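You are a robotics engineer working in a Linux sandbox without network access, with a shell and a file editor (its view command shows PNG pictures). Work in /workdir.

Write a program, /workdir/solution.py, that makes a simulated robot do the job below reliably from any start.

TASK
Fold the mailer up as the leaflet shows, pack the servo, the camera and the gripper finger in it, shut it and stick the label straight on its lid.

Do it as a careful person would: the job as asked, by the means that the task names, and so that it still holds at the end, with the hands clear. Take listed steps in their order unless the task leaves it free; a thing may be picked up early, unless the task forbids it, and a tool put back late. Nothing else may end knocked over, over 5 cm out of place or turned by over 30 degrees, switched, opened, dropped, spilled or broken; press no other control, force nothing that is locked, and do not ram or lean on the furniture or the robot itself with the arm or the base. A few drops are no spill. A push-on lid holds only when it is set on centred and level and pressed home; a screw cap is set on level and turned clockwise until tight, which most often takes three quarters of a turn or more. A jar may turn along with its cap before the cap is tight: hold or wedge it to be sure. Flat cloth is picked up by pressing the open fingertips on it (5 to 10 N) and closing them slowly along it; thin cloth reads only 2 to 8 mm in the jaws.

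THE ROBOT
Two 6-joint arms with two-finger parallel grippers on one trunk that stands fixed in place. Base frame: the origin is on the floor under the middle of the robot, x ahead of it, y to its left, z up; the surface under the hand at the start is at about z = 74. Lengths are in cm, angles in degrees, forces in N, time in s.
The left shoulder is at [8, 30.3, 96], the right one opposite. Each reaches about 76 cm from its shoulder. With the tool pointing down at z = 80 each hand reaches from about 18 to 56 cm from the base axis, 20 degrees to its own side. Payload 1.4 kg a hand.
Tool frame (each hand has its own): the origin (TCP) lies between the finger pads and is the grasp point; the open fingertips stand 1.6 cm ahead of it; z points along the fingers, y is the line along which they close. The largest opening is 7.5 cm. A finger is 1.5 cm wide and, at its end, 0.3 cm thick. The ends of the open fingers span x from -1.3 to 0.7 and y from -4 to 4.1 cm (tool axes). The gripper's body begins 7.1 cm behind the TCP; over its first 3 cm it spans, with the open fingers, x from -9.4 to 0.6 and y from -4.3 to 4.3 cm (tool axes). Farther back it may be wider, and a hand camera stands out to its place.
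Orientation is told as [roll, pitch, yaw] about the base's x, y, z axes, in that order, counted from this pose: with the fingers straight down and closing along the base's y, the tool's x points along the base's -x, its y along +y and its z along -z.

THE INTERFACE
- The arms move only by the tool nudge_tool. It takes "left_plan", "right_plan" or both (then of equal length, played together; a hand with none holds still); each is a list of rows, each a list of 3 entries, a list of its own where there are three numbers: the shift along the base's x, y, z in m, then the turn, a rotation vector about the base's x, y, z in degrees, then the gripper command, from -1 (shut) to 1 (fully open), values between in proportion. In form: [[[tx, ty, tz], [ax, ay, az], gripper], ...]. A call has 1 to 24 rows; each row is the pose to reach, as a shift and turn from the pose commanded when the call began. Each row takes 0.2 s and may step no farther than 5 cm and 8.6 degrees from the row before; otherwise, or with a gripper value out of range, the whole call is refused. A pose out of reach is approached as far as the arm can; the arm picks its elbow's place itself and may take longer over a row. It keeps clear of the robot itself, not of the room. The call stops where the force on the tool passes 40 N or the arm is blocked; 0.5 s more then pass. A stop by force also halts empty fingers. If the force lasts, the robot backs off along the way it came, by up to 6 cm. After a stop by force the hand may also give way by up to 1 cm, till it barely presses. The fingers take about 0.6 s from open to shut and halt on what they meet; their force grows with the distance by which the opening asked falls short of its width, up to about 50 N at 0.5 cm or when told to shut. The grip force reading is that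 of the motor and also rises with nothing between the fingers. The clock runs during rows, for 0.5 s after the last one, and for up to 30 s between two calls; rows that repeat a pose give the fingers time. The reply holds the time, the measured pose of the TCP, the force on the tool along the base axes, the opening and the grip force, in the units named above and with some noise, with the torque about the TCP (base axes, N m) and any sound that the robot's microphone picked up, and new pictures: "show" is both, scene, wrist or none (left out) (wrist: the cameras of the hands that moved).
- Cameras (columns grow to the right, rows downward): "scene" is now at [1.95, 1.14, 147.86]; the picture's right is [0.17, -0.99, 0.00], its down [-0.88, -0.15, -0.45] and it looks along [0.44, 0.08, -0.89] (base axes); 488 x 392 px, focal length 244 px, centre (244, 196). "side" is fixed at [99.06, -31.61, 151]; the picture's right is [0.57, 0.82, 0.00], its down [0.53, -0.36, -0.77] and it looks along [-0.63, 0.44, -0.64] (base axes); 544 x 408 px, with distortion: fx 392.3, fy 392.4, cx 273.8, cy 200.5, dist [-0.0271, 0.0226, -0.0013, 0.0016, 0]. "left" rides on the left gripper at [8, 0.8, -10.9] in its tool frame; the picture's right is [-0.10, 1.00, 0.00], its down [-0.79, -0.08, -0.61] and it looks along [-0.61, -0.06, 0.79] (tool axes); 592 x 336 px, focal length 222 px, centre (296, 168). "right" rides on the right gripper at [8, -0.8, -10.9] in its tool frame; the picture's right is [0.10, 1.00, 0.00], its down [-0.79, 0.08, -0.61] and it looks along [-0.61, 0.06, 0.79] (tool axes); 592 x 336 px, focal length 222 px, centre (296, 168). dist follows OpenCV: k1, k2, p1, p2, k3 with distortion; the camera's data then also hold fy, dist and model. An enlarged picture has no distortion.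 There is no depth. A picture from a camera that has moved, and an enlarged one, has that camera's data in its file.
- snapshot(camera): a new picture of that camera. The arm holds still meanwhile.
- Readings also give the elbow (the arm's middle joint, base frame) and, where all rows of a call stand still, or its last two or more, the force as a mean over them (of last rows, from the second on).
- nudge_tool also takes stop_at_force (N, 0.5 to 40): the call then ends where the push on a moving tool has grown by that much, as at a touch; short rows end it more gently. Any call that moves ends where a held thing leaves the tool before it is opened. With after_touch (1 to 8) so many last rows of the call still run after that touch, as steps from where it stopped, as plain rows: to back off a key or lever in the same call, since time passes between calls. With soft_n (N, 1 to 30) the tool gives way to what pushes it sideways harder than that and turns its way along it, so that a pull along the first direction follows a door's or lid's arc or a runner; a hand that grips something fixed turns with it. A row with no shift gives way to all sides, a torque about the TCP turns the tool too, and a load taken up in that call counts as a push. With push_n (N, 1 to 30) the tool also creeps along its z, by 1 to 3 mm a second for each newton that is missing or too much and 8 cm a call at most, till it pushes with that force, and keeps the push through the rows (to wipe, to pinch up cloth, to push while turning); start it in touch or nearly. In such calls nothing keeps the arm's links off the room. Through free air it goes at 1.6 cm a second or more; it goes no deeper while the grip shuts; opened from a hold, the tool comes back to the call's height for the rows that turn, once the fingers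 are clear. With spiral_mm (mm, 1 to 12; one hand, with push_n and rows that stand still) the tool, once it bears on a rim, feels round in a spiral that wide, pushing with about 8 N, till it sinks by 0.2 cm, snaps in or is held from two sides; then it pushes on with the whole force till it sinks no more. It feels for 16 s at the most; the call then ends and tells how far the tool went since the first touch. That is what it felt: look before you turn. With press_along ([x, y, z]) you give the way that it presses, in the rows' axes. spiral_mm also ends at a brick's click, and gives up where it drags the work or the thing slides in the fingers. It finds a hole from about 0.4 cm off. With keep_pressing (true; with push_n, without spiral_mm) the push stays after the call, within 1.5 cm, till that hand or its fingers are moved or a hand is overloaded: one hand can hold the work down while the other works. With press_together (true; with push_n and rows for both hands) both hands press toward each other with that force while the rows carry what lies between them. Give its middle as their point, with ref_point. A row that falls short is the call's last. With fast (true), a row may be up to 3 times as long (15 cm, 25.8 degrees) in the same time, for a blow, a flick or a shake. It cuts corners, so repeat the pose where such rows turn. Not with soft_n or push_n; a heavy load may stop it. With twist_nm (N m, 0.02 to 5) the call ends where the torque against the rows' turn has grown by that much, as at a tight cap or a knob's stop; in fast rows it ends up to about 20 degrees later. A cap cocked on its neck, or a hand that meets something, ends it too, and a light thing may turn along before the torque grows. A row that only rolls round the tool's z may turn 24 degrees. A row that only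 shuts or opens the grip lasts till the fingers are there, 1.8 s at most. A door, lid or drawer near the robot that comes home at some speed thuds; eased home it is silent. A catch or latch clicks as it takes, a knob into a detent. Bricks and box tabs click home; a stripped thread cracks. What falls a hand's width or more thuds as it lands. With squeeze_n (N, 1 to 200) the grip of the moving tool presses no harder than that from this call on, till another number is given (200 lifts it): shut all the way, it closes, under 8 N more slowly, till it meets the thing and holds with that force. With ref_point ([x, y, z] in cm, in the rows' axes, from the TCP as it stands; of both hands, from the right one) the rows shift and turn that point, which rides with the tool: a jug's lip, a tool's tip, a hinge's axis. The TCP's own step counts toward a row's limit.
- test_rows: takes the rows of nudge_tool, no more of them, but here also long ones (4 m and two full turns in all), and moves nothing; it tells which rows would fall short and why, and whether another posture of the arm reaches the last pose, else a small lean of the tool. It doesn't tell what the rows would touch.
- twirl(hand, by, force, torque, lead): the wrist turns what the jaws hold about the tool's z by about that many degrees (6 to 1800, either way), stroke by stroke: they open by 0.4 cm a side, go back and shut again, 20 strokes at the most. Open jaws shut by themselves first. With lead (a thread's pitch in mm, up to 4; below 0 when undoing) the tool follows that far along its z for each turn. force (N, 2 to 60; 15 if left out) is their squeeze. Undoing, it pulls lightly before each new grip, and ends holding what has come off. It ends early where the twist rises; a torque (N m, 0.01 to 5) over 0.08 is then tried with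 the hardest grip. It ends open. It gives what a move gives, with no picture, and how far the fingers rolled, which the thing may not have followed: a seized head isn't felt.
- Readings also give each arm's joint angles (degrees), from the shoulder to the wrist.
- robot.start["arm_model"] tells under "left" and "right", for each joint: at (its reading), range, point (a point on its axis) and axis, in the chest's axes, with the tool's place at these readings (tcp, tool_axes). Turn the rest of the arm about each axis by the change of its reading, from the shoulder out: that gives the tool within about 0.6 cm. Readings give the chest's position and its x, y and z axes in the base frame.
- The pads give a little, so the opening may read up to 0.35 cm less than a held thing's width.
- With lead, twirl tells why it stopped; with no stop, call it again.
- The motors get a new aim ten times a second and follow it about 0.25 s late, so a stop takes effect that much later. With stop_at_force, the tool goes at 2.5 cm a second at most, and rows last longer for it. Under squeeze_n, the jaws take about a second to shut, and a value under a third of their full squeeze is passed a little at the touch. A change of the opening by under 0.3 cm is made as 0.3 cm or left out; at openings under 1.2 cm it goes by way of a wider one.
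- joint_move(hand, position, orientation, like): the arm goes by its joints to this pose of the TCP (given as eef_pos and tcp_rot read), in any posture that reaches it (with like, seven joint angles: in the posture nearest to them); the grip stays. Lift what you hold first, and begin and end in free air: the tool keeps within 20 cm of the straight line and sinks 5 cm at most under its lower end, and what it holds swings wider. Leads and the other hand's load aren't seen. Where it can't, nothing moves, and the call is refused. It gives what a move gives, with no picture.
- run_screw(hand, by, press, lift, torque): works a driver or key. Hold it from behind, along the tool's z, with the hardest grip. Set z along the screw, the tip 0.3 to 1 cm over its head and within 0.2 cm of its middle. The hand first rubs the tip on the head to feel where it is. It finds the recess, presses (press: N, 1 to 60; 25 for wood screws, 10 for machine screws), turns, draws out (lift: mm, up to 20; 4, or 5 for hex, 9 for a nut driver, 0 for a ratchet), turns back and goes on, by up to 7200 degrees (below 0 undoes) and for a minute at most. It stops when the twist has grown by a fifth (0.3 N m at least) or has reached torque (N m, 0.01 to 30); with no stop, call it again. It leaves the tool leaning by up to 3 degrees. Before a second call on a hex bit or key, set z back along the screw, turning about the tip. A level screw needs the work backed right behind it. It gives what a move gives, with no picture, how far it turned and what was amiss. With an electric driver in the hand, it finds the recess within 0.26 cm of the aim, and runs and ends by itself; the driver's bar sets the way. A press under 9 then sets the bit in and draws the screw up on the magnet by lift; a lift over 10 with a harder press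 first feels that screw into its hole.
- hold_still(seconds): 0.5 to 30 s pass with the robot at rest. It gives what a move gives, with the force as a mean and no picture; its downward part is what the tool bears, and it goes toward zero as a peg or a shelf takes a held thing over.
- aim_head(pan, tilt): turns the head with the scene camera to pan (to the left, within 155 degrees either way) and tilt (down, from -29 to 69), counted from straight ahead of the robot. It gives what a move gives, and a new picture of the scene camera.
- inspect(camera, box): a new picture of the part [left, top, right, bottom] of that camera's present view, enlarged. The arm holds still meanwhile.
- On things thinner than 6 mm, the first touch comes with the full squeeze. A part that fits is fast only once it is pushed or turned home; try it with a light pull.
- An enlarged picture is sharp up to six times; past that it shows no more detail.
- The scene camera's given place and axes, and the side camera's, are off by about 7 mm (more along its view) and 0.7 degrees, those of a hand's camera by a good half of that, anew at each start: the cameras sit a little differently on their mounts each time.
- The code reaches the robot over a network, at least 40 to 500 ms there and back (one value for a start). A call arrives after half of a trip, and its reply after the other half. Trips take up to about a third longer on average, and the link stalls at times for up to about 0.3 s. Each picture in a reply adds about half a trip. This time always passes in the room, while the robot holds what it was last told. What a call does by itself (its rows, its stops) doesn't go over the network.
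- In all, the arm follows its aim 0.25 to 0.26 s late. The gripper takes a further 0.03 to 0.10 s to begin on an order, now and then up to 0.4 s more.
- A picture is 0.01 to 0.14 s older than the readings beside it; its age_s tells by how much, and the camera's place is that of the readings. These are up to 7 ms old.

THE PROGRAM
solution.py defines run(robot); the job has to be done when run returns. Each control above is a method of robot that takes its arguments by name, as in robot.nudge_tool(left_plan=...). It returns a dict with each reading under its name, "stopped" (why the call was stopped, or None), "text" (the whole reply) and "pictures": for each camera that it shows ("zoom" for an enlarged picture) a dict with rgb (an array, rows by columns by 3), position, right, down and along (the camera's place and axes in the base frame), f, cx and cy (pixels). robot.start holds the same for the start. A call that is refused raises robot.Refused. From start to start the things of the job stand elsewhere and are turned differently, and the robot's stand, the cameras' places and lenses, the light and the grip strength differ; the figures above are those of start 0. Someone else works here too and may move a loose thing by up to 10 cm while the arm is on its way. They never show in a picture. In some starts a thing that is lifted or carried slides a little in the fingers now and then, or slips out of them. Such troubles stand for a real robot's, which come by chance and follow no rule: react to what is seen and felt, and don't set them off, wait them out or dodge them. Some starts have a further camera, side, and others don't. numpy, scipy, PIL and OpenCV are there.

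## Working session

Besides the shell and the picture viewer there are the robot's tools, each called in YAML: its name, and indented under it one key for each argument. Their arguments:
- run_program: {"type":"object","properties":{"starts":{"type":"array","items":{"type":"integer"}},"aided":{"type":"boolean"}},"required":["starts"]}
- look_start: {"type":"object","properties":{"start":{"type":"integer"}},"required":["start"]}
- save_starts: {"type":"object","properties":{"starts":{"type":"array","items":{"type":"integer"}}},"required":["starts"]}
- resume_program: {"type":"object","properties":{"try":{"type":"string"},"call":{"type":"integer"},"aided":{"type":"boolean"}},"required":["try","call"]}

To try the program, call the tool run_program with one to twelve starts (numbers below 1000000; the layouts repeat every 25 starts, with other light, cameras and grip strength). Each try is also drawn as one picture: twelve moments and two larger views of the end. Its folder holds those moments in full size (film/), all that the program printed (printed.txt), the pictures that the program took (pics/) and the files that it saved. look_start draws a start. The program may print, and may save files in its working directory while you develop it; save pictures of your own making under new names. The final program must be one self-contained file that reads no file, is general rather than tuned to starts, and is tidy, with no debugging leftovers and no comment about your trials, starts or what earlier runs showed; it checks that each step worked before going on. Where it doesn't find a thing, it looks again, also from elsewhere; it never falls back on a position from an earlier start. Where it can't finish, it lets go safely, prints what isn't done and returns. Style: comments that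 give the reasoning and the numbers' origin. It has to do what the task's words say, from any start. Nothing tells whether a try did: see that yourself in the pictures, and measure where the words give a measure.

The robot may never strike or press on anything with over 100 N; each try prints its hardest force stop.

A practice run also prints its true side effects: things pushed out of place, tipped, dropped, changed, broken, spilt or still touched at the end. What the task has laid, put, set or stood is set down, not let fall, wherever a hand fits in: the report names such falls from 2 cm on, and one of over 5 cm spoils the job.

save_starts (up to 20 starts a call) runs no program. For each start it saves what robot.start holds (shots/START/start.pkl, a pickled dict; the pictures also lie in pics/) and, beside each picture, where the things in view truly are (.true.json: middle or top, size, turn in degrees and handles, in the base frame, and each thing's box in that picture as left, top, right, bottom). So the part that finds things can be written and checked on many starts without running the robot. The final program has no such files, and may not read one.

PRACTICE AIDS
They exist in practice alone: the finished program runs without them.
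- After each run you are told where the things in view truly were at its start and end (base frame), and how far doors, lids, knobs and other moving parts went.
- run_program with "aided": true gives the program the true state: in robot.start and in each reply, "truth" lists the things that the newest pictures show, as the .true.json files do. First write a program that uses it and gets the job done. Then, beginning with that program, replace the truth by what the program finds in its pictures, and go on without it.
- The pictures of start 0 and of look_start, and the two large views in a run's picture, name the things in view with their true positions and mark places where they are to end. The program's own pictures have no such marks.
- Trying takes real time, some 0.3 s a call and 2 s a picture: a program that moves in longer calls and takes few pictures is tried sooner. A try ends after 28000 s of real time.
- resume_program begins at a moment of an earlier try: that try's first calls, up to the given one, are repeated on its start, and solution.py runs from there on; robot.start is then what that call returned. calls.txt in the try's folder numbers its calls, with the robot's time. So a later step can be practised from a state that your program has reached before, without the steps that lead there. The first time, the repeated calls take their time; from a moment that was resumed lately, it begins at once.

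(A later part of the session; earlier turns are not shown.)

```bash
cd /workdir && cat src/p6.py src/harness.py
```

```text
# ---------------------------------------------------------------- packing, shutting, labelling

TRIES = 3           # for each step
LID_TOP = 6.9       # of the shut lid
# The right arm's postures, as joint angles, with its fingers level and with them pointing down.
WRIST_LEVEL, WRIST_DOWN = (10, 10, 140, -50, 12, 105), (20, 27, 99, 30, 70, -61)
LABEL_U = 2.5       # where the leaflet shows the label on the lid, its long side from front to back


def on_lid(lid, back=0, lift=0):
    """A point `back` from the lid's front crease and `lift` over it, with the lid that far down from upright."""
    return vec(0, 6.15, 6.95) + (11.94 - back) * vec(0, -sin(lid), cos(lid)) + lift * vec(0, cos(lid), sin(lid))


def on_flap(lid, bend, radius):
    return on_lid(lid) + radius * vec(0, -sin(lid + bend), cos(lid + bend))


class Job(Folder):
    """Packs the box, shuts it and labels it."""

    label_in_hand = False

    def in_box(self, frame):
        return np.all(np.abs(apply(inv(self.M), frame[:3, 3])[:2]) < (9, 6))

    def pack(self, name):
        u = BERTHS[name][0]
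        for _ in range(5):
            self.centre_box()
            self.find_spare(name, self.spares[name][:2, 3])
            if self.in_box(self.spares[name]):
                return
            way = self.packing_grip(name, self.spares[name])
            if way is None:
                self.set_aside(name, footprint(self.M, [box(-20, 20, -14, 14)]))
            elif self.take(name, way):
                break
        else:
            raise Failed(f'the {name} could not be taken')
        _, near, v = way

        def berth(side=u):
            return self.M @ flat(side, v, 0, CARD)

        # High up, the hand keeps away from the lid as far as the spare's front end allows.
        held = inv(grip_frame(name, np.eye(4), way[0]))
        front_end = v + min(apply(held, raised(outline, 0))[:, 1].min() for outline in SPARES[name]['outline'])
        offset = max(-2.5, -5 - front_end)
        # Low over the table for as long as can be; then over the side wall and in.
        self.carry(over(berth(-17), near, 0, 3.5, -2), swing=8)
        self.look()
        self.carry([over(berth(-16), near, 0, OVER_WALL, -2.5), over(berth(0.8 * u), near, 0, OVER_WALL, offset)])
        if self.look():
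            self.carry(over(berth(0.8 * u), near, 0, OVER_WALL, offset))
        self.carry(over(berth(), near, 0, 3, 0.25 * offset), step=2.5)
        self.check_follows('left', most=1.2)
        gap = self.set_down(berth(), near)
        self.spares[name] = berth() @ held
        self.go(left=[over(berth(0.8 * u), near, gap, 9, -2.5), over(berth(-15), near, gap, 12, -4)])

    def check_packed(self):
        """All three must lie inside; one that is seen elsewhere on the table is packed again."""
        self.centre_box()
        view = self.zoom(self.M[:3, 3] + 2 * Z, 15)
        for name in SPARES:
            score, frame = spot_spare(view, name, self.M[:2, 3] - 11, self.M[:2, 3] + 11)
            if score < LIKELY or not self.in_box(frame):
                self.pack(name)

    def wing(self, hand, bend, gap, back=0, push=0, lid=0, out=42):
        s = SIDE[hand]
        frame = self.M @ about(vec(0, 6.15, 6.95), U, lid)
        point = s * (8.72 + 4.4 * cos(bend)), 6.15 - 4.4 * sin(bend), 15.1
        return aim(frame, point, turn(Z, -s * bend) @ lean(hand, out, 0, 90), gap, tip=TCP).but(back=back, push=-push * Z)

    def bend_wings(self):
        """Both hands turn the wings in, and by them lower the lid till they enter the box."""
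        self.go(**{h: self.at([SIDE[h] * 21, 2, 22], lean(h, 35, 0, 70), 3.5) for h in HANDS}, step=4.5, swing=8)
        self.approach(lambda: {h: self.wing(h, 0, 3.5, 7) for h in HANDS})
        self.both(self.wing, [(0, 3.5)])
        self.both(self.wing, [(0, 0)], hold=2)
        for hand in HANDS:
            self.check_grip(hand)
        self.both(self.wing, [(bend, 0, 0, 1) for bend in (20, 35, 55, 70, 82, 94)], step=1.5)
        self.folds.update(each('wing', 90))
        self.both(self.wing, [(94, 0, 0, 2.5, lid) for lid in (5, 10, 15, 20, 25, 30, 34, 38)], step=1.5)
        self.folds['lid'] = 38
        self.check_follows(*HANDS)

    def backstop(self, push=0, off=0, z=4.5, u=1):
        """The left hand behind the back wall, which keeps the box from sliding away."""
        return self.at([u, 6.75 + off, z], lean('left', 45, -10, 90), 0, [0, -push, 0])

    def bend_flap(self):
        """The right hand takes the tuck flap from the side and bends it down; the left lets go of its wing."""
        def flap(lid, bend, gap, back=0, push=(0, 0)):
            along = vec(0, -sin(lid + bend), cos(lid + bend))
            dip = np.interp(lid + bend, [38, 65, 100], [4.5, 3, 1.5])
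            R = turn(Z, -1.5 * back) @ tool(vec(-cos(dip), 0, -sin(dip)), along)
            return self.at(on_flap(lid, bend, 3.6) + (8.3 + back) * U, R, gap, [0, push[0], -push[1]], TCP)

        def let_go(hand):
            self.go(**{hand: self.wing(hand, 90, 1.5, lid=38)}, hold=1)
            self.go(**{hand: self.wing(hand, 90, 1.5, 3.3, lid=38, out=34)})

        self.go(right=self.wing('right', 91, 0, lid=38), left=self.wing('left', 93, 0, push=5, lid=38))
        let_go('right')
        self.go(right=self.at([16, -7, 15], lean('right', 25, 50, 20), 3))
        self.go(right=self.arms.by_joints('right', flap(38, 0, 3, 6), WRIST_LEVEL))
        self.go(right=flap(38, 0, 3))
        self.pinch('right', flap(38, 0, 0))
        self.go(right=flap(38, 0, 0, push=(0, 1)), left=self.wing('left', 91, 0, lid=38))
        let_go('left')
        self.go(left=[self.at([-16, -7, 14], lean('left', 25, 45, 25), 3), self.at([-15, 7, 12], lean('left', 35, 0, 80), 0),
                      self.backstop(0, 1.5, 8, -1.5), self.backstop(0, 0.8), self.backstop(0, 0.1)])
        for lid, bend, push in ((40, 22, 2), (42, 50, 2), (42, 75, 2), (42, 104, 2), (40, 75, 1), (38, 52, 0)):
            self.go(right=flap(lid, bend, 0, push=(push, push / 2)), left=self.backstop(0.8 * push),
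                    step=1.5, hold=1, trim=0.6)
        self.check_grip('right')
        self.go(right=flap(37, 49, 2.5), left=self.backstop(0, 0.3), hold=2)
        self.go(right=flap(37, 49, 2.5, 8))
        self.folds.update(lid=35, flap=46)

    def look_at_lid(self):
        """The lid stands edge on to the scene camera, so the right hand looks from the side.

        Tells whether the flap's tip is behind the front wall.
        """
        self.go(right=self.arms.by_joints('right', self.at([21, -4, 19], lean('right', 14, 12, 90), 7.5), WRIST_DOWN))
        self.look()
        self.folds = likeliest_folds(self.snap('right'), self.M, self.folds, {'lid': (24, 90), 'flap': (12, 126)})
        tip = on_flap(self.folds['lid'], self.folds['flap'], 6.16)
        return tip[1] > -7 and tip[2] < 8

    def tuck_flap(self):
        """One finger on the flap and one on the lid steer the flap behind the front wall."""
        def astride(lid, bend, radius=4.3, lift=0, push=(0, 0), more=0):
            lower = on_flap(lid, bend, radius) + (0.14 + more) * vec(0, cos(lid + bend), sin(lid + bend))
            span = on_lid(lid, 2.6, 0.14 + lift + more) - lower
            gap, near = min(7.5, norm(span)), max(12, heading(span[1:]))
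            return self.at(lower + vec(1, gap / 2 * cos(near), gap / 2 * sin(near)), lean('right', 12, near, 90),
                           gap, [0, push[0], -push[1]])

        for _ in range(3):
            if self.look_at_lid():
                return
            lid, bend = self.folds['lid'], self.folds['flap']
            if lid > 58:
                raise Failed('the flap lies outside the front wall')
            self.go(right=astride(lid, bend, lift=2).but(back=5), left=self.backstop(0, 0.1))
            self.go(right=astride(lid, bend, lift=2).but(back=1), trim=0.6)
            for low, flap, *more in ((38, 50, 4.3, 2, (0, 0.5)), (41, 65, 4.3, 1.5, (0.5, 1.5)),
                                     (44, 80, 4.3, 0.8, (1.5, 2.5)), (46, 95, 4.3, 0.3, (2.5, 2.5)),
                                     (48, 108, 4.3, 0, (3, 2.5)), (51, 118, 4.3, 0, (2.5, 2.5)), (58, 118, 4.2, 0, (2, 3)),
                                     (64, 116, 3.9, 0, (2, 3)), (70, 112, 3.3, 0, (2, 3))):
                self.go(right=astride(max(low, lid), flap, *more), left=self.backstop(0.6 * more[2][0]),
                        step=0.7, hold=1, trim=0.6)
            self.go(right=astride(70, 112, 3.3, more=0.8), left=self.backstop(0, 0.5), hold=2)
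            self.go(right=astride(70, 112, 3.3, more=1.5).but(back=5, shift=6 * Z))
            self.folds.update(lid=64, flap=108)
        raise Failed('the flap does not go behind the front wall')

    def press_lid(self):
        def finger(lid, push, lift=0):
            return self.at(on_lid(lid, 2, 0) + vec(1, 0, 0.2 + lift), lean('right', 20, 10, 90), 0, [0, 0, -push])

        lid = self.folds['lid']
        self.go(right=[finger(lid, 0, 6), finger(lid, 0, 1)], left=self.backstop(0, 0.5))
        self.go(right=[finger(max(lid, low), push) for low, push in ((72, 2), (80, 4), (88, 6), (90, 15))], step=0.7, hold=2)
        self.folds.update(lid=90, flap=90)
        shut = self.arms.miss('right')[2] < 0.4
        self.go(right=[finger(90, 0), finger(90, 0, 6)], left=[self.backstop(0, 1), self.backstop(0, 1.5, 10, -5)], ramp=5)
        self.go(left=self.at([-19, -4, 17], lean('left', 20, 20, 70), 2), step=4.5)
        if not (self.look_at_lid() and shut and self.folds['lid'] > 83):
            raise Failed('the lid is not shut')
        self.folds.update(lid=90, flap=90)

    def take_label(self):
        """The lower finger lifts the label's free end; then the fingers shut on it and peel it off."""
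        def low(v, z, gap):
            return aim(self.label, vec(0, v, z) + gap / 2 * vec(0, cos(33), sin(33)), lean('right', 0, 33, 90), gap)

        if self.label_in_hand:
            return
        for _ in range(3):
            self.find_label()
            self.go(right=[low(-6, 11, 4), low(-6.5, 4, 4)], step=4.5, swing=8, hold=1)
            # The hand's own camera tells where the label lies to the fingers, also in height.
            seen, share = fit_label(self.snap('right'), self.label, 0.1)
            if share > 0.4:
                break
            self.go(right=low(-6, 11, 4))
            self.park('right')
        else:
            raise Failed('the hand\'s camera does not see the label')
        self.label = seen
        self.go(right=low(-5.4, -1.2, 4))
        self.go(right=low(-5.2, -1.2, 4), trim=0.8)
        self.go(right=low(-3.3, -1.2, 4), step=0.5, trim=0.6)
        self.go(right=[low(-3.1, -0.3, 4), low(-2.6, 0.4, 4)], step=0.3, trim=0.6)
        self.go(right=[low(-2.5, 0.4, gap) for gap in (3.3, 2.6, 2, 1.4, 0.8, 0)], hold=2, trim=0.3)
        self.go(right=[low(v, z, 0) for v, z in ((-2.2, 1.5), (-1.3, 3), (-0.3, 4.5), (0.5, 6))], step=0.5)
        self.label_in_hand = True
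        self.go(right=low(0.5, 10, 0), step=1.5)

    def stick_label(self):
        """Lays the label's far end on the lid, pins it there with the left hand, lets go and dabs it down."""
        def holding(v, z, gap=0):
            return aim(self.M @ pose([LABEL_U, 0, LID_TOP]) @ amend, vec(0, v, z) + gap / 2 * vec(0, cos(68), sin(68)),
                       lean('right', 0, 68, 90), gap)

        def dab(v, z, push=0, u=LABEL_U):
            return self.at([u, v, LID_TOP + z], lean('left', 30, -5, 90), 0, [0, 0, -push])

        amend = np.eye(4)
        self.go(right=self.at([18, -3, 18], lean('right', 0, 45, 90), 0))
        self.look()
        self.approach(lambda: dict(right=holding(-1.8, 6), left=dab(5, 7, u=-11)))
        for _ in range(3):
            self.go(right=holding(-1.8, 4.6), trim=0.8, hold=1)
            # The label may lie askew in the fingers. It hangs by 29 degrees, its middle 2.4 from the fingertips.
            straight = self.M @ pose([LABEL_U, -1.8, LID_TOP + 4.6], turn(U, -29)) @ pose([0, 2.4, 0])
            seen, share = spot_held_label(self.zoom(straight[:3, 3], 10), straight)
            if share < 0.3:
                self.label_in_hand = False
                raise Failed('the label is not in the hand')
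            u, _, yaw = place(inv(self.M) @ seen)
            if abs(u - LABEL_U) < 0.5 and abs(yaw) < 1.5:
                break
            amend = flat(0, 0, -yaw, 0) @ pose([LABEL_U - u, 0, 0]) @ amend
        for v, z in ((-1.75, 2.4), (-2.05, 1.3), (-2.15, 0.6)):
            self.go(right=holding(v, z), step=0.4, trim=0.6)
        self.go(left=[dab(5, 7, u=-5), dab(3, 3), dab(3, 0.5)], step=2)
        self.go(left=dab(3, 0, 4), step=0.3, hold=1)
        self.label_in_hand = False
        self.go(right=holding(-2.15, 0.6, 1), hold=2)
        self.go(right=holding(-5.5, 0.9, 1), step=0.5)
        self.go(right=self.at([12, -7, 13], lean('right', 0, 50, 90), 1), step=2)
        # Wiping would drag the box along.
        last = 3
        for v in (0.5, -1.5, -3.2):
            self.go(left=[dab(last, 1), dab(v, 1), dab(v, 0, 6)], step=1, ramp=3, hold=1)
            last = v
        self.go(left=[dab(last, 0), dab(last, 5), dab(0, 9, u=-15)])
        self.park()
        frame, share = fit_label(self.zoom(apply(self.M, [0, 0, LID_TOP]), 13), self.M @ pose([LABEL_U, 0, LID_TOP]), 0.003)
        if share < 0.4:
            raise Failed('the label is not on the lid')

    def back_off(self):
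        """Takes all force off, puts back a spare that is held, and draws both hands back along their fingers."""
        for hand in HANDS:
            self.arms.aim[hand] = Aim(self.arms.true(hand), self.arms.aim[hand].gap)
        with suppress(Failed):
            self.put_back()
        for hand in HANDS:
            now = self.arms.aim[hand]
            gap = 0 if hand == 'right' and self.label_in_hand else min(7.5, self.arms.gap(hand) + 1.2)
            with suppress(Failed):
                self.go(**{hand: now.but(gap=gap)}, hold=2, options=dict(squeeze_n=200))
        for hand in HANDS:
            now = self.arms.aim[hand]
            for way in (now.but(back=5), now.but(back=5, shift=6 * Z)) if now.T[2, 3] < TABLE + 20 else ():
                with suppress(Failed):
                    self.go(**{hand: way})
        with suppress(Failed):
            self.park()

    def steps(self):
        """What is to be done, each with the moves that do it. A step that fails is begun anew."""
        def side(hand):
            return [partial(move, hand) for move in (self.raise_side_wall, self.roll_inner_wall, self.seat_inner_wall)]

        return [('measuring the blank', [self.calibrate]), ('finding the things', [self.survey]),
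                ('laying the blank straight', [self.lay_straight, self.calibrate_in_place, self.lay_straight]),
                ('bending the inner walls', [self.bend_inner_walls]),
                ('raising the front wall', [self.raise_front_wall]),
                *((f'folding the {h} front ear', [partial(self.fold_front_ear, h)]) for h in HANDS[::-1]),
                ('folding the back ears', [self.fold_back_ears]),
                ('folding the right side', [self.raise_back_wall, *side('right'), self.change_holder]),
                ('folding the left side', [self.hold_right_wall, *side('left'), self.slide_box]),
                *((f'packing the {name}', [partial(self.pack, name)]) for name in SPARES),
                ('checking what is packed', [self.check_packed]),
                ('bending the wings', [self.bend_wings]), ('bending the flap', [self.bend_flap]),
                ('shutting the lid', [self.tuck_flap, self.press_lid]), ('sticking the label on', [self.take_label, self.stick_label])]


def run(robot):
    job = Job(robot)
    steps = job.steps()
    for done, (what, moves) in enumerate(steps):
        for _ in range(TRIES):
            try:
                for move in moves:
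                    move()
                break
            except (Failed, robot.Refused) as trouble:
                print(f'Trouble in {what}: {trouble}.')
                with suppress(robot.Refused):
                    job.back_off()
        else:
            print('Not done: ' + ', '.join(what for what, _ in steps[done:]) + '.')
            return
    print('The mailer is folded, packed, shut and labelled.')


# ======== development harness
import pickle,glob,os,time,traceback,sys
np.set_printoptions(legacy='1.25',suppress=True,precision=1,linewidth=250)
LOG=open('log.txt','w',buffering=1)
def log(*a): print(*a,file=LOG)
SHORT={'mailer front wall':'F','mailer back wall':'B','mailer lid':'lid','mailer tuck flap':'flap'}
MINE={'front':'F','back':'B','lid':'lid','flap':'flap'}
for sd in HANDS:
    for a,m,b_ in (('front ear','front ear','fe'),('back ear','back ear','be'),('outer wall','wall','o'),('wall top','rim','t'),('inner wall','inner','i'),('lid wing','wing','w')):
        SHORT[f'mailer {sd} {a}']=MINE[f'{sd} {m}']=sd[0].upper()+b_
class Proxy:
    def __init__(s,robot,n=0): s.robot=robot; s.start=robot.start; s.Refused=robot.Refused; s.n=n; s.truth={}; s.shown={}; s.t=0; s.pics=[]; s.text=''
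    def __getattr__(s,name):
        def f(**k):
            r=getattr(s.robot,name)(**k); s.n+=1; s.t=r.get('t',s.t)
            for t in r.get('truth') or []: s.truth[t['name']]=t
            s.text=s.text*(name=='joint_move')+' '.join(l[:110] for l in r['text'].split('\n') if l and not l.startswith(('t:','left_','right_','chest','head','left joints allow','right joints allow','truth','taken','stops so')) and 'times; it has' not in l and 'Enlarged' not in l)
            for c,p in (r.get('pictures') or {}).items(): s.pics.append((s.n,c,p))
            return r
        return f
    def news(s):
        o=''
        for k,t in s.truth.items():
            if k in SHORT:
                if abs(t['now']-s.shown.get(k,0))>2.5: s.shown[k]=t['now']; o+=f" {SHORT[k]}={t['now']:.0f}"
            elif k in ('mailer','label',*SPARES):
                v=vec(*t['centre'],t['yaw']/4,t['tilt']/4)
                if np.abs(v-s.shown.get(k,0)).max()>0.35: s.shown[k]=v; o+=f" {k[:3].upper()}({v[0]:.1f},{v[1]:.1f},{v[2]-74:.1f},{t['yaw']:.0f}"+(f",t{t['tilt']})" if t['tilt'] else ')')
        return o
def caller():
    return ''
    names=[f.name for f in traceback.extract_stack() if f.name not in ('go','both','against','<lambda>','caller','look','approach','pinch','carry','dev_run','run','<module>','attempt','take_','step')]
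    return names[-1][:14] if names else ''
def _go(self,**k):
    P=self.arms.robot
    try: return Bench.go(self,**k)
    finally:
        o=''; F=self.M if self.M is not None else AHEAD
        for h in HANDS:
            if h in k:
                R=F[:3,:3].T; f=lambda v,p:','.join(f'{x:.{p}f}' for x in v)
                o+=f" {h[0]}[{f(apply(inv(F)@self.arms.true(h),self.arms.aim[h].tip),1)}] e[{f(R@self.arms.miss(h),1)}] F[{f(R@self.arms.force(h),0)}] g{self.arms.gap(h):.2f}"
        log(P.n,caller(),o.replace('-0.0','0').replace('0.0','0').replace('-0,','0,').replace('-0]','0]'),P.news(),P.text)
Job.go=_go
def _look(self,loose=None):
    P=self.arms.robot; moved=Bench.look(self,loose); t=P.truth.get('mailer')
    err=place(self.M)-[*t['centre'][:2],t['yaw']] if t else np.zeros(3); err[2]=wrap(err[2])
    log(P.n,'LOOK',place(self.M),'err',err,'n',self.dbg,'moved' if moved else '',{MINE[k]:round(self.folds.get(k,0)) for k in loose or ()} or '')
    return moved
_fit=fit_mailer
def fit_mailer(*a,**k):
    r=_fit(*a,**k); Job.dbg=r[2]; return r
Job.look=_look
_lal=Job.look_at_lid
def lal(self):
    r=_lal(self); log('   LID',self.folds['lid'],self.folds['flap'],r); return r
Job.look_at_lid=lal
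_spot=spot_spare
def spot_spare(view,name,low,high):
    s,F=_spot(view,name,low,high); t=PROXY.truth.get(name)
    err=place(F)-[*t['centre'][:2],t['yaw']] if t else np.zeros(3); err[2]=wrap(err[2])
    log(PROXY.n,'SPOT',name,f'{s:.2f}',place(F),'err',err); return s,F
_fl=fit_label
def fit_label(view,frame,rise):
    F,s=_fl(view,frame,rise); t=PROXY.truth.get('label')
    log(PROXY.n,'LABEL',f'{s:.2f}',place(F),f'{F[2,3]:.2f}',(t['centre'],t['yaw']) if t else ''); return F,s
_fr=fit_robot
def fit_robot(models,scene,shots,touches,M):
    r=_fr(models,scene,shots,touches,M); log('TOUCH',vec(*[(r[0][h].forward(q)@inv(models[h].forward(q))@T@pose(TIP))[2,3]-74.28 for h,q,T in touches])); t=PROXY.truth.get('mailer')
    log('CAL',place(r[2]),(t['centre'],t['yaw']) if t else '',r[3],{h:models[h].at-r[0][h].at for h in HANDS}); return r
def dev_run(robot,resume=None,until=None,tries=1,shots=()):
    """resume: (run folder, step number)"""
    global PROXY
    first=(0,0); states={}; key=lambda k:k if isinstance(k,tuple) else (k,0)
    if resume:
        states=pickle.load(open(f'/workdir/runs/{resume[0]}/states.pkl','rb')); states={key(k):v for k,v in states.items()}; first=key(resume[1]); n,blob=states[first]; states={k:v for k,v in states.items() if k<=first}
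        PROXY=Proxy(robot,n); job=Job.__new__(Job); d=pickle.loads(blob); arms=Arms.__new__(Arms); arms.__dict__=d.pop('arms'); job.__dict__=d; job.arms=arms; arms.robot=PROXY
        if 'left_eef_pos' in robot.start: arms.reply=robot.start
        def rebuild(cls,dd): o=cls.__new__(cls); o.__dict__=dd; return o
        arms.model={h:rebuild(Chain,c) for h,c in arms.model.items()}; arms.chain={h:rebuild(Chain,c) for h,c in arms.chain.items()}; arms.aim={h:rebuild(Aim,c) for h,c in arms.aim.items()}
        job.overview=job.overview and rebuild(View,job.overview)
    else: PROXY=Proxy(robot); job=Job(PROXY)
    job.dbg=0
    def keep(i):
        d=dict(job.__dict__); a=dict(job.arms.__dict__); a.pop('robot'); a['reply']={k:v for k,v in a['reply'].items() if k!='pictures'}
        for k in ('model','chain','aim'): a[k]={h:v.__dict__ for h,v in a[k].items()}
        d['arms']=a; d['overview']=job.overview and job.overview.__dict__; d.pop('dbg',0)
        states[i]=(PROXY.n,pickle.dumps(d)); pickle.dump(states,open('states.pkl','wb'))
    del job.dbg
    try:
        for i,(what,moves) in enumerate(job.steps()):
            if i<first[0]: continue
            if i==until: keep((i,0)); break
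            for k in range(tries):
                try:
                    for j,move in enumerate(moves):
                        if k==0 and (i,j)<first: continue
                        if k==0: keep((i,j))
                        log(f'=== {i},{j} {what} call {PROXY.n} t {PROXY.t:.0f}',time.strftime('%H:%M:%S'))
                        move()
                    break
                except (Failed,robot.Refused) as e:
                    log('FAILED',repr(e)); 
                    if k==tries-1: raise
                    job.back_off()
        log(f'=== end call {PROXY.n} t {PROXY.t:.0f}',time.strftime('%H:%M:%S'))
    except Exception as e:
        log(traceback.format_exc()[-700:] if not isinstance(e,Failed) else ''); print('STOP',repr(e))
    log('STATE',' '.join(f"{SHORT[k]}={t['now']:.0f}" for k,t in PROXY.truth.items() if k in SHORT))
def shot(job,cam='side',margin=13,at=(0,0,4),name=''):
    P=job.arms.robot; pic=P.robot.snapshot(camera=cam)['pictures'][cam]; P.n+=1
    if cam in ('side','scene'):
        v=View(pic); c=v.project(apply(job.M,at)); h,w=pic['rgb'].shape[:2]; r=margin*v.f/norm(apply(job.M,at)-v.T[:3,3])
        b=[c[0]-r,c[1]-r*h/w,c[0]+r,c[1]+r*h/w]; pic=P.inspect(camera=cam,box=[int(max(x,0)) for x in b])['pictures']['zoom']
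    cv2.imwrite(f'z{P.n:03d}_{cam}{name}.png',(255*(pic['rgb'][:,:,::-1]/255.)**0.65).astype(np.uint8))
```

```bash
cd /workdir && cat src/p3.py; cat src/dry.py src/fake.py
```

```text
# ---------------------------------------------------------------- looking and keeping clear

ROOM = Chart((0, -80), (100, 80), 0.5)
AHEAD = flat(39, 0, -90)     # the mailer's frame when it lies straight before the robot
PLATE = 15.5                 # the robot's own base plate reaches this far ahead, and this high


def hand_points(gap):
    """Points on a hand's fingers, body, camera and wrist, in the tool's frame."""
    points = [(x, s * (gap / 2 + np.interp(z, [-7.1, 1.6], [1.8, 0.3])), z)
              for s in (-1, 1) for z in np.arange(1.6, -7.1, -1)
              for x in np.linspace(np.interp(z, [-4.5, -3.4, 1.6], [-9.4, -5, -0.6]), 0.65, 5)]
    points += itertools.product(np.linspace(-9.4, 0.6, 5), (-4.3, 0, 4.3), (-7.1, -10.1))
    points += itertools.product((6.3, 10.3), (-2.9, 2.9), (-10.5, -14.5))
    points += itertools.product((-7.9, -0.9), (-3.5, 3.5), (-15, -20))
    return np.array(points)


def footprint(frame, outlines, margin=0):
    """The cells of ROOM under outlines that are given in `frame`."""
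    image = np.zeros(ROOM.shape, np.uint8)
    for outline in outlines:
        paint(image, ROOM.pixel(apply(frame, raised(outline, 0))))
    return grown(image, round(margin / ROOM.cell)) > 0


class Bench:
    """The robot at its table: where things are, and where a hand may go."""

    def __init__(self, robot):
        self.arms = Arms(robot)
        self.mount = {camera: np.eye(4) for camera in HANDS + ('scene',)}
        self.overview = None             # the scene camera's last whole picture
        self.M, self.folds = None, {}    # the mailer's frame and how far its creases are bent
        self.spares = {}                 # the frames of the spares
        self.label = None                # the label's frame on its feeder
        self.edge = None                 # x of the table's front edge
        self.fixtures = np.zeros(ROOM.shape)

    def at(self, *arguments, **more):
        return aim(self.M, *arguments, **more)

    def go(self, **paths):
        return self.arms.go(**paths)

    def both(self, make, waypoints, **how):
        waypoints = list(waypoints)
        return self.go(**{h: [make(h, *w) for w in waypoints] for h in HANDS}, **how)

    def park(self, *hands, gap=0):
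        """Out of the scene camera's sight of the table."""
        self.go(**{h: aim(AHEAD, [SIDE[h] * 38, -14, 26], lean(h, 0, 8, 10), gap) for h in hands or HANDS},
                step=4.5, swing=8)

    def view(self, camera, picture):
        view = View(picture)
        view.T = view.given @ self.mount[camera]
        if camera in HANDS:
            view.T = self.arms.correction(camera) @ view.T
        return view

    def snap(self, camera):
        return self.view(camera, self.arms.call('snapshot', camera=camera)['pictures'][camera])

    def turn_head(self, pan, tilt):
        self.overview = self.view('scene', self.arms.call('aim_head', pan=pan, tilt=tilt)['pictures']['scene'])

    def zoom(self, points, margin):
        """An enlarged picture of the scene camera with `margin` cm around these points."""
        view, points = self.overview, np.atleast_2d(points)
        pixels = view.project(points, view.given @ self.mount['scene'])
        size = np.array(view.red.shape[::-1])
        spare = margin * view.f / norm(points.mean(0) - view.T[:3, 3])
        low, high = pixels.min(0) - spare, pixels.max(0) + spare
        span = size * np.clip(((high - low) / size).max(), 1 / 6, 1)
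        corner = np.clip((low + high - span) / 2, 0, size - span)
        box_in_view = np.r_[corner, corner + span].astype(int).tolist()
        return self.view('scene', self.arms.call('inspect', camera='scene', box=box_in_view)['pictures']['zoom'])

    def mailer_view(self):
        return self.zoom(carried(folded(self.M, self.folds), EDGE_PANEL, EDGE_POINT), 7)

    def look(self, loose=None):
        """Measures the mailer's place and the creases in `loose` (name: lowest, highest angle).

        Tells whether the mailer lies elsewhere than was thought.
        """
        loose = loose or {}
        view = self.mailer_view()
        seeds = [self.M]
        for reach in (13, 30):
            score, rough = spot_mailer(view, self.M, self.folds, range(-32, 33, 4), reach)
            if score > 0.5 and max(np.divide(apart(rough, self.M), (1.2, 5))) > 1:
                seeds.append(rough)
            fits = [fit_mailer(view, M, likeliest_folds(view, M, self.folds, loose), loose) for M in seeds]
            M, folds, count = max(fits, key=lambda fit: fit[2])
            if count >= 30:
                moved = max(np.divide(apart(M, self.M), (0.7, 3))) > 1
                self.M, self.folds = M, folds
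                return moved
            view = self.snap('scene')
        raise Failed('the mailer is not where it was')

    def approach(self, make, loose=None, **how):
        """Goes to the hovering aims that `make` gives, and follows if the mailer was moved meanwhile."""
        for _ in range(3):
            self.go(**make(), **how)
            if not self.look(loose):
                return

    def find_blank(self):
        """Looks for the flat blank, turning the head if it is not in plain sight."""
        for pan, tilt in ((0, 62), (-20, 58), (20, 58)):
            self.turn_head(pan, tilt)
            score, self.M = spot_mailer(self.overview, flat(45, 0, 0), {}, range(0, 360, 4), 35)
            if score > 1:
                view = self.mailer_view()
                self.M, _, count = fit_mailer(view, self.M, {}, reaches=(16, 8, 4, 2.5))
                if count >= 40:
                    return view
        raise Failed('the mailer is not to be seen')

    def calibrate(self, station=None, touches=()):
        """Learns where hands and cameras truly are from pictures of the flat blank, taken around `station`."""
        # Five poses near those of the work that differ in every joint: u, v, z, out, near, roll.
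        poses = ((20, -6, 16, 0, 0, 25), (18, 0, 13, 14, 0, 90), (23, 6, 19, -8, 15, 105),
                 (15, -3, 14, 25, 28, 35), (23, 0, 20, -8, 0, 60))
        self.park(gap=7.5)
        self.find_blank()
        if station is None:
            # The hands keep to the blank's side of the table, but clear of the leaflet and the feeder.
            station = flat(39, np.clip(self.M[1, 3], -4, 4), -90)
        shots = []
        for u, v, z, *attitude in poses:
            reply = self.go(**{h: aim(station, [SIDE[h] * u, v, z], lean(h, *attitude), 7.5) for h in HANDS},
                            step=4.5, swing=8, hold=1, options=dict(show='wrist'))
            shots += [(h, self.arms.angles(h), self.arms.read(h), self.arms.gap(h), View(reply['pictures'][h]))
                      for h in HANDS]
        before = self.M
        self.park()
        scene = self.find_blank()
        if max(np.divide(apart(before, self.M), (0.4, 1.5))) > 1:
            raise Failed('the mailer was moved while the cameras measured it')
        chains, mount, M, counts = fit_robot(self.arms.model, scene, shots, touches, self.M)
        if min(sum(counts[1::2]), sum(counts[2::2])) < 150:
            raise Failed('the hands\' cameras do not agree on the mailer\'s outline')
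        self.arms.chain, self.mount, self.M = chains, mount, flat(*place(M))
        self.overview.T = self.overview.given @ mount['scene']
        for h in HANDS:
            self.arms.aim[h] = Aim(self.arms.true(h), 0)

    def find_spare(self, name, around=None):
        """Looks for a spare with the scene camera, then with the left hand's from several places."""
        areas = [(around - 14, around + 14)] if around is not None else []
        areas += [(vec(16, y - 32), vec(68, y + 32)) for y in (31, -10)]
        found = []
        for low, high in areas:
            found.append(spot_spare(self.zoom(raised([low, high], TABLE), 0), name, low, high))
            if found[-1][0] > SURE:
                break
        for y in (40, 15, -10) if max(score for score, _ in found) <= SURE else ():
            self.go(left=aim(flat(42, y, -90), [0, 0, 27], lean('left', 0, -8), 0), step=4.5, swing=8)
            found.append(spot_spare(self.snap('left'), name, (16, y - 25), (68, y + 25)))
            if found[-1][0] > SURE:
                break
        score, frame = max(found, key=lambda f: f[0])
        if score < LIKELY:
            raise Failed(f'the {name} is not to be seen')
        self.spares[name] = frame

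    def find_label(self):
        for attempt in range(3):
            score, frame = spot_label(self.snap('scene'), (15, -70), (80, 20))
            if score > 1.3:
                self.label, share = fit_label(self.zoom(frame[:3, 3], 10), frame, 0.003)
                if share > 0.5:
                    return
            self.park('right')
            self.turn_head(-12 * (attempt + 1), 62)
        raise Failed('the label is not to be seen')

    def survey(self):
        """Finds the spares, the label, the table's front edge and all that stands fixed on it."""
        view = self.overview
        colour = view.from_above(ROOM)
        table = cv2.morphologyEx(colour['table'].astype(np.uint8), cv2.MORPH_OPEN, np.ones((5, 5)))
        self.edge = np.percentile([row.argmax() for row in table if row.any()], 30) * ROOM.cell
        other = ~colour['table'] & ~footprint(self.M, OUTLINES, 1.5)
        for name in SPARES:
            self.find_spare(name)
            other &= ~footprint(self.spares[name], [disc(0, 0, 6.5)])
        self.find_label()
        feeder = np.vstack([apply(self.label, raised(FEEDER, z)) for z in (0, TABLE - LABEL_LEVEL)])
        hidden = view.on_level(view.project(feeder), TABLE)[:, :2].astype(np.float32)
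        other &= ~footprint(np.eye(4), [cv2.convexHull(hidden)[:, 0]], 2.5)
        self.raise_fixtures(cv2.morphologyEx(other.astype(np.uint8), cv2.MORPH_OPEN, np.ones((7, 7))))

    def raise_fixtures(self, solid):
        """Takes all that is not table to rise from its near edge as the leaflet does, by 1.35 in 1."""
        for i in range(1, ROOM.shape[1]):
            self.fixtures[:, i] = solid[:, i] * (self.fixtures[:, i - 1] + 1.35 * ROOM.cell)
        self.fixtures[:, :int((self.edge + 2) / ROOM.cell)] = 0
        self.fixtures[:, :int(PLATE / ROOM.cell)] = PLATE

    def heights(self, margin, spares=SPARES, mailer=True, slack=0):
        """How high things stand over each cell of ROOM: each widened by `margin`, the fixtures lowered by `slack`."""
        heights = np.maximum(self.fixtures - slack, (LABEL_LEVEL - TABLE) * footprint(self.label, [FEEDER, LABEL]))
        for name in spares:
            heights = np.maximum(heights, SPARE_HEIGHT * footprint(self.spares[name], SPARES[name]['outline']))
        for T, outline in zip(folded(self.M, self.folds), OUTLINES) if mailer else ():
            top = apply(T, raised(outline, 0))[:, 2].max() - TABLE
            if top > 1:
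                heights = np.maximum(heights, top * footprint(T, [outline]))
        return grown(heights, round(margin / ROOM.cell))

    def from_shoulder(self, hand, point):
        return point[:2] - self.arms.chain[hand].point[0, :2]

    def reaches(self, hand, goal):
        """Whether the arm gets there from its usual posture with 6 degrees left in each joint."""
        chain = self.arms.chain[hand]
        start = aim(AHEAD, [SIDE[hand] * 22, 0, 10], lean(hand, 0, 10), 0).T
        q = chain.at
        for share in (0, 0.35, 0.7, 1):
            q, reached = chain.solve(between(start, goal.T, share), q, 25 if share == 1 else 5)
        return reached and np.abs(q[:, None] - chain.range).min() > 6

    def fits(self, hand, goals, heights):
        """Whether the hand is clear of all things at these aims, and reaches them."""
        for goal in goals:
            points = apply(goal.T, hand_points(goal.gap))
            under = ROOM.at(heights, points)
            if (points[:, 2] - TABLE < np.where(under > 0, under + 0.3, -0.3)).any():
                return False
        return all(self.reaches(hand, goal) for goal in goals)
# kinematic dry run of the whole job with vision replaced by the truth: dry.py layouts [-v] [-u until]
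import sys,os,pickle,time,traceback
sys.path.insert(0,'/workdir/src'); sys.path.insert(0,'/workdir/dev')
import fake
from lay import truth
from scipy.spatial import cKDTree
exec(''.join(open(f'/workdir/src/p{i}.py').read() for i in range(7)))
EDGES=[19.5,20,30,20,21,21,20.5,22,21.5,18,19,18,19.5,19,27,20.5,31.5,20,19.5,19,25,21,25.5,18.5,24.5]
verbose='-v' in sys.argv; until=int(sys.argv[sys.argv.index('-u')+1]) if '-u' in sys.argv else 99
class Dry(Job):
    def calibrate(s,*a):
        if a: return s.park()
        T=s.T; s.M=flat(*T['mailer']['centre'][:2],T['mailer']['yaw']); s.park()
    def survey(s):
        T=s.T; s.edge=EDGES[s.n]; s.spares={k:flat(*T[k]['centre'][:2],T[k]['yaw']) for k in SPARES}; s.label=flat(*T['label']['centre'][:2],T['label']['yaw'],81.5)
        s.fixtures[:,:31]=PLATE
        v=View(s.arms.robot.start['pictures']['scene']); c=v.from_above(ROOM); P=ROOM.points()
        # leaflet: white cells at the back left, extended to the left
        w=cv2.morphologyEx((c['silver']&(c['white'])&(P[...,0]>50)&(P[...,1]>5)).astype(np.uint8),cv2.MORPH_OPEN,np.ones((3,3)))
        x,y=LEAF[s.n]; s.fixtures*=0; s.raise_fixtures((P[...,0]>x)&(P[...,1]>y)|(P[...,1]>YMAX[s.n]))
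    def look(s,loose=None):
        for k in loose or (): s.folds.setdefault(k,0)
        return False
    def find_spare(s,*a): pass
    def find_label(s): pass
    def snap(s,c): pass
    def zoom(s,*a): pass
    def check_grip(s,*a): pass
    def check_packed(s): pass
    def look_at_lid(s):
        s.go(right=s.arms.by_joints('right', s.at([21, -4, 19], lean('right', 14, 12, 90), 7.5), WRIST_DOWN)); return s.folds['lid']>60
    def check_follows(s,*a,**k): pass
    def set_aside(s,name,k):
        was=place(s.spares[name]); Job.set_aside(s,name,k); print('   aside',name,was,'->',place(s.spares[name]))
    def stroke(s,route):
        was=place(s.M); Job.stroke(s,route); print('   stroke',was,'->',place(s.M))
    def take(s,name,way,**k):
        s.cur=name; print('   take',name,way); return Job.take(s,name,way)
    def seat_inner_wall(s,h):
        s.click=True; Job.seat_inner_wall(s,h)
LEAF={0:(58,10),1:(60,12),2:(73,13),3:(59,14),4:(62,9),5:(64,21),6:(60,2),7:(62,14),8:(63,2),9:(55,11),10:(57,18),11:(55,0),12:(60,11),13:(58,6),14:(69,11),15:(61,8),16:(73,10),17:(58,0),18:(59,11),19:(58,9),20:(66,14),21:(61,7),22:(67,18),23:(57,21),24:(66,13)}
YMAX=[62,58,55,63,56,70,50,60,49,59,67,48,60,52,59,54,57,48,58,57,63,54,66,70,61]
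spot_spare=lambda v,name,lo,hi:(3.5,J.spares[name])
fit_label=lambda v,f,r:(f,1)
spot_held_label=lambda v,f:(f,1)
CLOUD=[]
for o in OUTLINES:
    g=np.stack(np.meshgrid(np.arange(o[:,0].min(),o[:,0].max()+.01,.4),np.arange(o[:,1].min(),o[:,1].max()+.01,.4)),-1).reshape(-1,2)
    CLOUD.append(raised(np.array([p for p in g if cv2.pointPolygonTest(o.astype(np.float32),tuple(map(float,p)),True)>-0.02]),.14))
def watch(h,parts,T,gap):
    out=[]
    if J.label is None: return out
    H=J.heights(0,(),mailer=False)
    for k,p in parts.items():
        u=ROOM.at(H,p); d=(p[:,2]-TABLE-u)[(u>0)&(u!=PLATE)]
        if len(d) and d.min()<0.3 and k not in('upper',): out.append((f'{h[0]} {k}-fixture',d.min()))
        if k not in('fa','fb') and p[:,2].min()<TABLE+1 and k!='upper': out.append((f'{h[0]} {k}-table',p[:,2].min()-TABLE))
    if verbose:
        pts=np.vstack([apply(F,c) for F,c in zip(folded(J.M,J.folds),CLOUD)]); ids=np.concatenate([[i]*len(c) for i,c in enumerate(CLOUD)]); tree=cKDTree(pts)
        for k,p in parts.items():
            if k in('fa','fb'): p=p[np.linalg.norm(p-apply(T,[0,0,1.6]),axis=1)>3+gap/2]
            d,i=tree.query(p,distance_upper_bound=0.5)
            if d.min()<0.5: out.append((f'{h[0]} {k}-{list(PANELS)[ids[i[d.argmin()]]]}',d.min()))
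    return out
for n in eval(sys.argv[1]):
    R=fake.Fake(n); R.watch=watch; R.check='-q' not in sys.argv; J=Dry(R); J.T=truth(n); J.n=n; print('#### layout',n)
    call=J.arms.call
    def c(name,**k):
        r=call(name,**k); J.arms.heard+='click'
        if getattr(J,'cur',None) and r['left_finger_gap']<0.1: J.arms.reply=dict(r,left_finger_gap=3)
        return r
    J.arms.call=c
    try:
        for i,(what,step) in enumerate(J.steps()):
            if i>=until: break
            t0=time.time()
            if verbose or R.check: print('  =',what,R.n,round(R.r['t']))
            for m in step: m()
        print('   ok',R.n,round(R.r['t']),'work',place(J.work))
    except Failed as e: print('   FAILED',what,e,[f.name for f in traceback.extract_tb(e.__traceback__)][1:-3],traceback.extract_tb(e.__traceback__)[-5].line if len(traceback.extract_tb(e.__traceback__))>4 else '')
# kinematic stand-in for the robot: checks reach, hand-hand and hand-body clearance
import sys,pickle,os,runpy,json,glob,numpy as np
sys.path.insert(0,'/workdir/dev')
from base import *
import hand
from lay import truth
np.set_printoptions(legacy='1.25',suppress=True,precision=1,linewidth=200)
class Fake:
    class Refused(Exception): pass
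    def __init__(s,n):
        s.start=pickle.load(open(f'/workdir/shots/{n}/start.pkl','rb')); s.start['truth']=list(truth(n).values()); s.r=dict(s.start); s.r['text']=''; s.n=0; s.fake=n
        s.ch={h:Chain(s.start['arm_model'][h],np.array(s.start['chest position'])) for h in HANDS}
        s.T={h:pose(s.r[h+'_eef_pos'],from_rpy(s.r[h+'_tcp_rot'])) for h in HANDS}
        s.q={h:np.array(s.r[h+'_joint angles'])[[0,1,3,4,5,6]] for h in HANDS}; s.watch=None; s.check=True
    def nudge_tool(s,left_plan=None,right_plan=None,**k):
        s.r=dict(s.r); s.n+=1; T0=dict(s.T); N=len(left_plan or right_plan); worst={}
        for i in range(N):
            for h,pl in (('left',left_plan),('right',right_plan)):
                if pl is None: continue
                d,a,g=pl[i]; T=pose(T0[h][:3,3]+100*np.array(d),from_rotvec(a)@T0[h][:3,:3]); q,e=s.ch[h].solve(T,s.q[h])
                if e>0.1: print('ROW SHORT',s.n,h,i,T[:3,3].round(1),q.round(0),e)
                s.T[h],s.q[h]=T,q
                s.r[h+'_eef_pos']=T[:3,3].tolist(); s.r[h+'_tcp_rot']=to_rpy(T[:3,:3]).tolist(); s.r[h+'_joint angles']=np.insert(q,2,0).tolist(); s.r[h+'_finger_gap']=3.75*(g+1)
            if s.check and (N-1-i)%3==0:
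                A={h:hand.arm(h,s.q[h],s.r[h+'_finger_gap']) for h in HANDS}; found=[]
                if np.linalg.norm(s.T['left'][:3,3]-s.T['right'][:3,3])<45:
                    d=hand.dist(A['left'],A['right'])
                    if d[0]<3: found.append((f'hands {d[1]}-{d[2]}',d[0]))
                for h,pl in (('left',left_plan),('right',right_plan)):
                    if pl is None: continue
                    for kp,p in A[h].items():
                        db=np.hypot(np.maximum(p[:,0]-15,0),np.maximum(p[:,2]-89.5,0)).min()
                        if db<1 and kp not in('upper','fore'): found.append((f'{h[0]} {kp}-beam',db))
                    m=np.minimum(s.q[h]-s.ch[h].range[:,0],s.ch[h].range[:,1]-s.q[h])
                    if s.q[h][2]<50: found.append((f'{h[0]} elbow',s.q[h][2]))
                    if m.min()<5: found.append((f'{h[0]} J{m.argmin()+1}',m.min()))
                    if s.watch: found+=s.watch(h,A[h],s.T[h],s.r[h+'_finger_gap'])
                for kk,d in found: worst[kk]=min(worst.get(kk,99),d)
        if worst: print('  ',s.n,' '.join(f'[{k} {d:.1f}]' for k,d in worst.items()))
        s.r['t']+=0.5+0.2*N
        return s.r
    def __getattr__(s,n):
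        if n.startswith('__'): raise AttributeError(n)
        def f(**k):
            s.n+=1; r=dict(s.r); r['pictures']=dict(s.start['pictures'],zoom=s.start['pictures']['scene']); return r
        return f
if __name__=='__main__':
    os.makedirs('/tmp/dry',exist_ok=True); os.chdir('/tmp/dry')
    R=Fake(int(sys.argv[1])); runpy.run_path('/workdir/solution.py')['run'](R); print('dry ok',R.r['t'])
```

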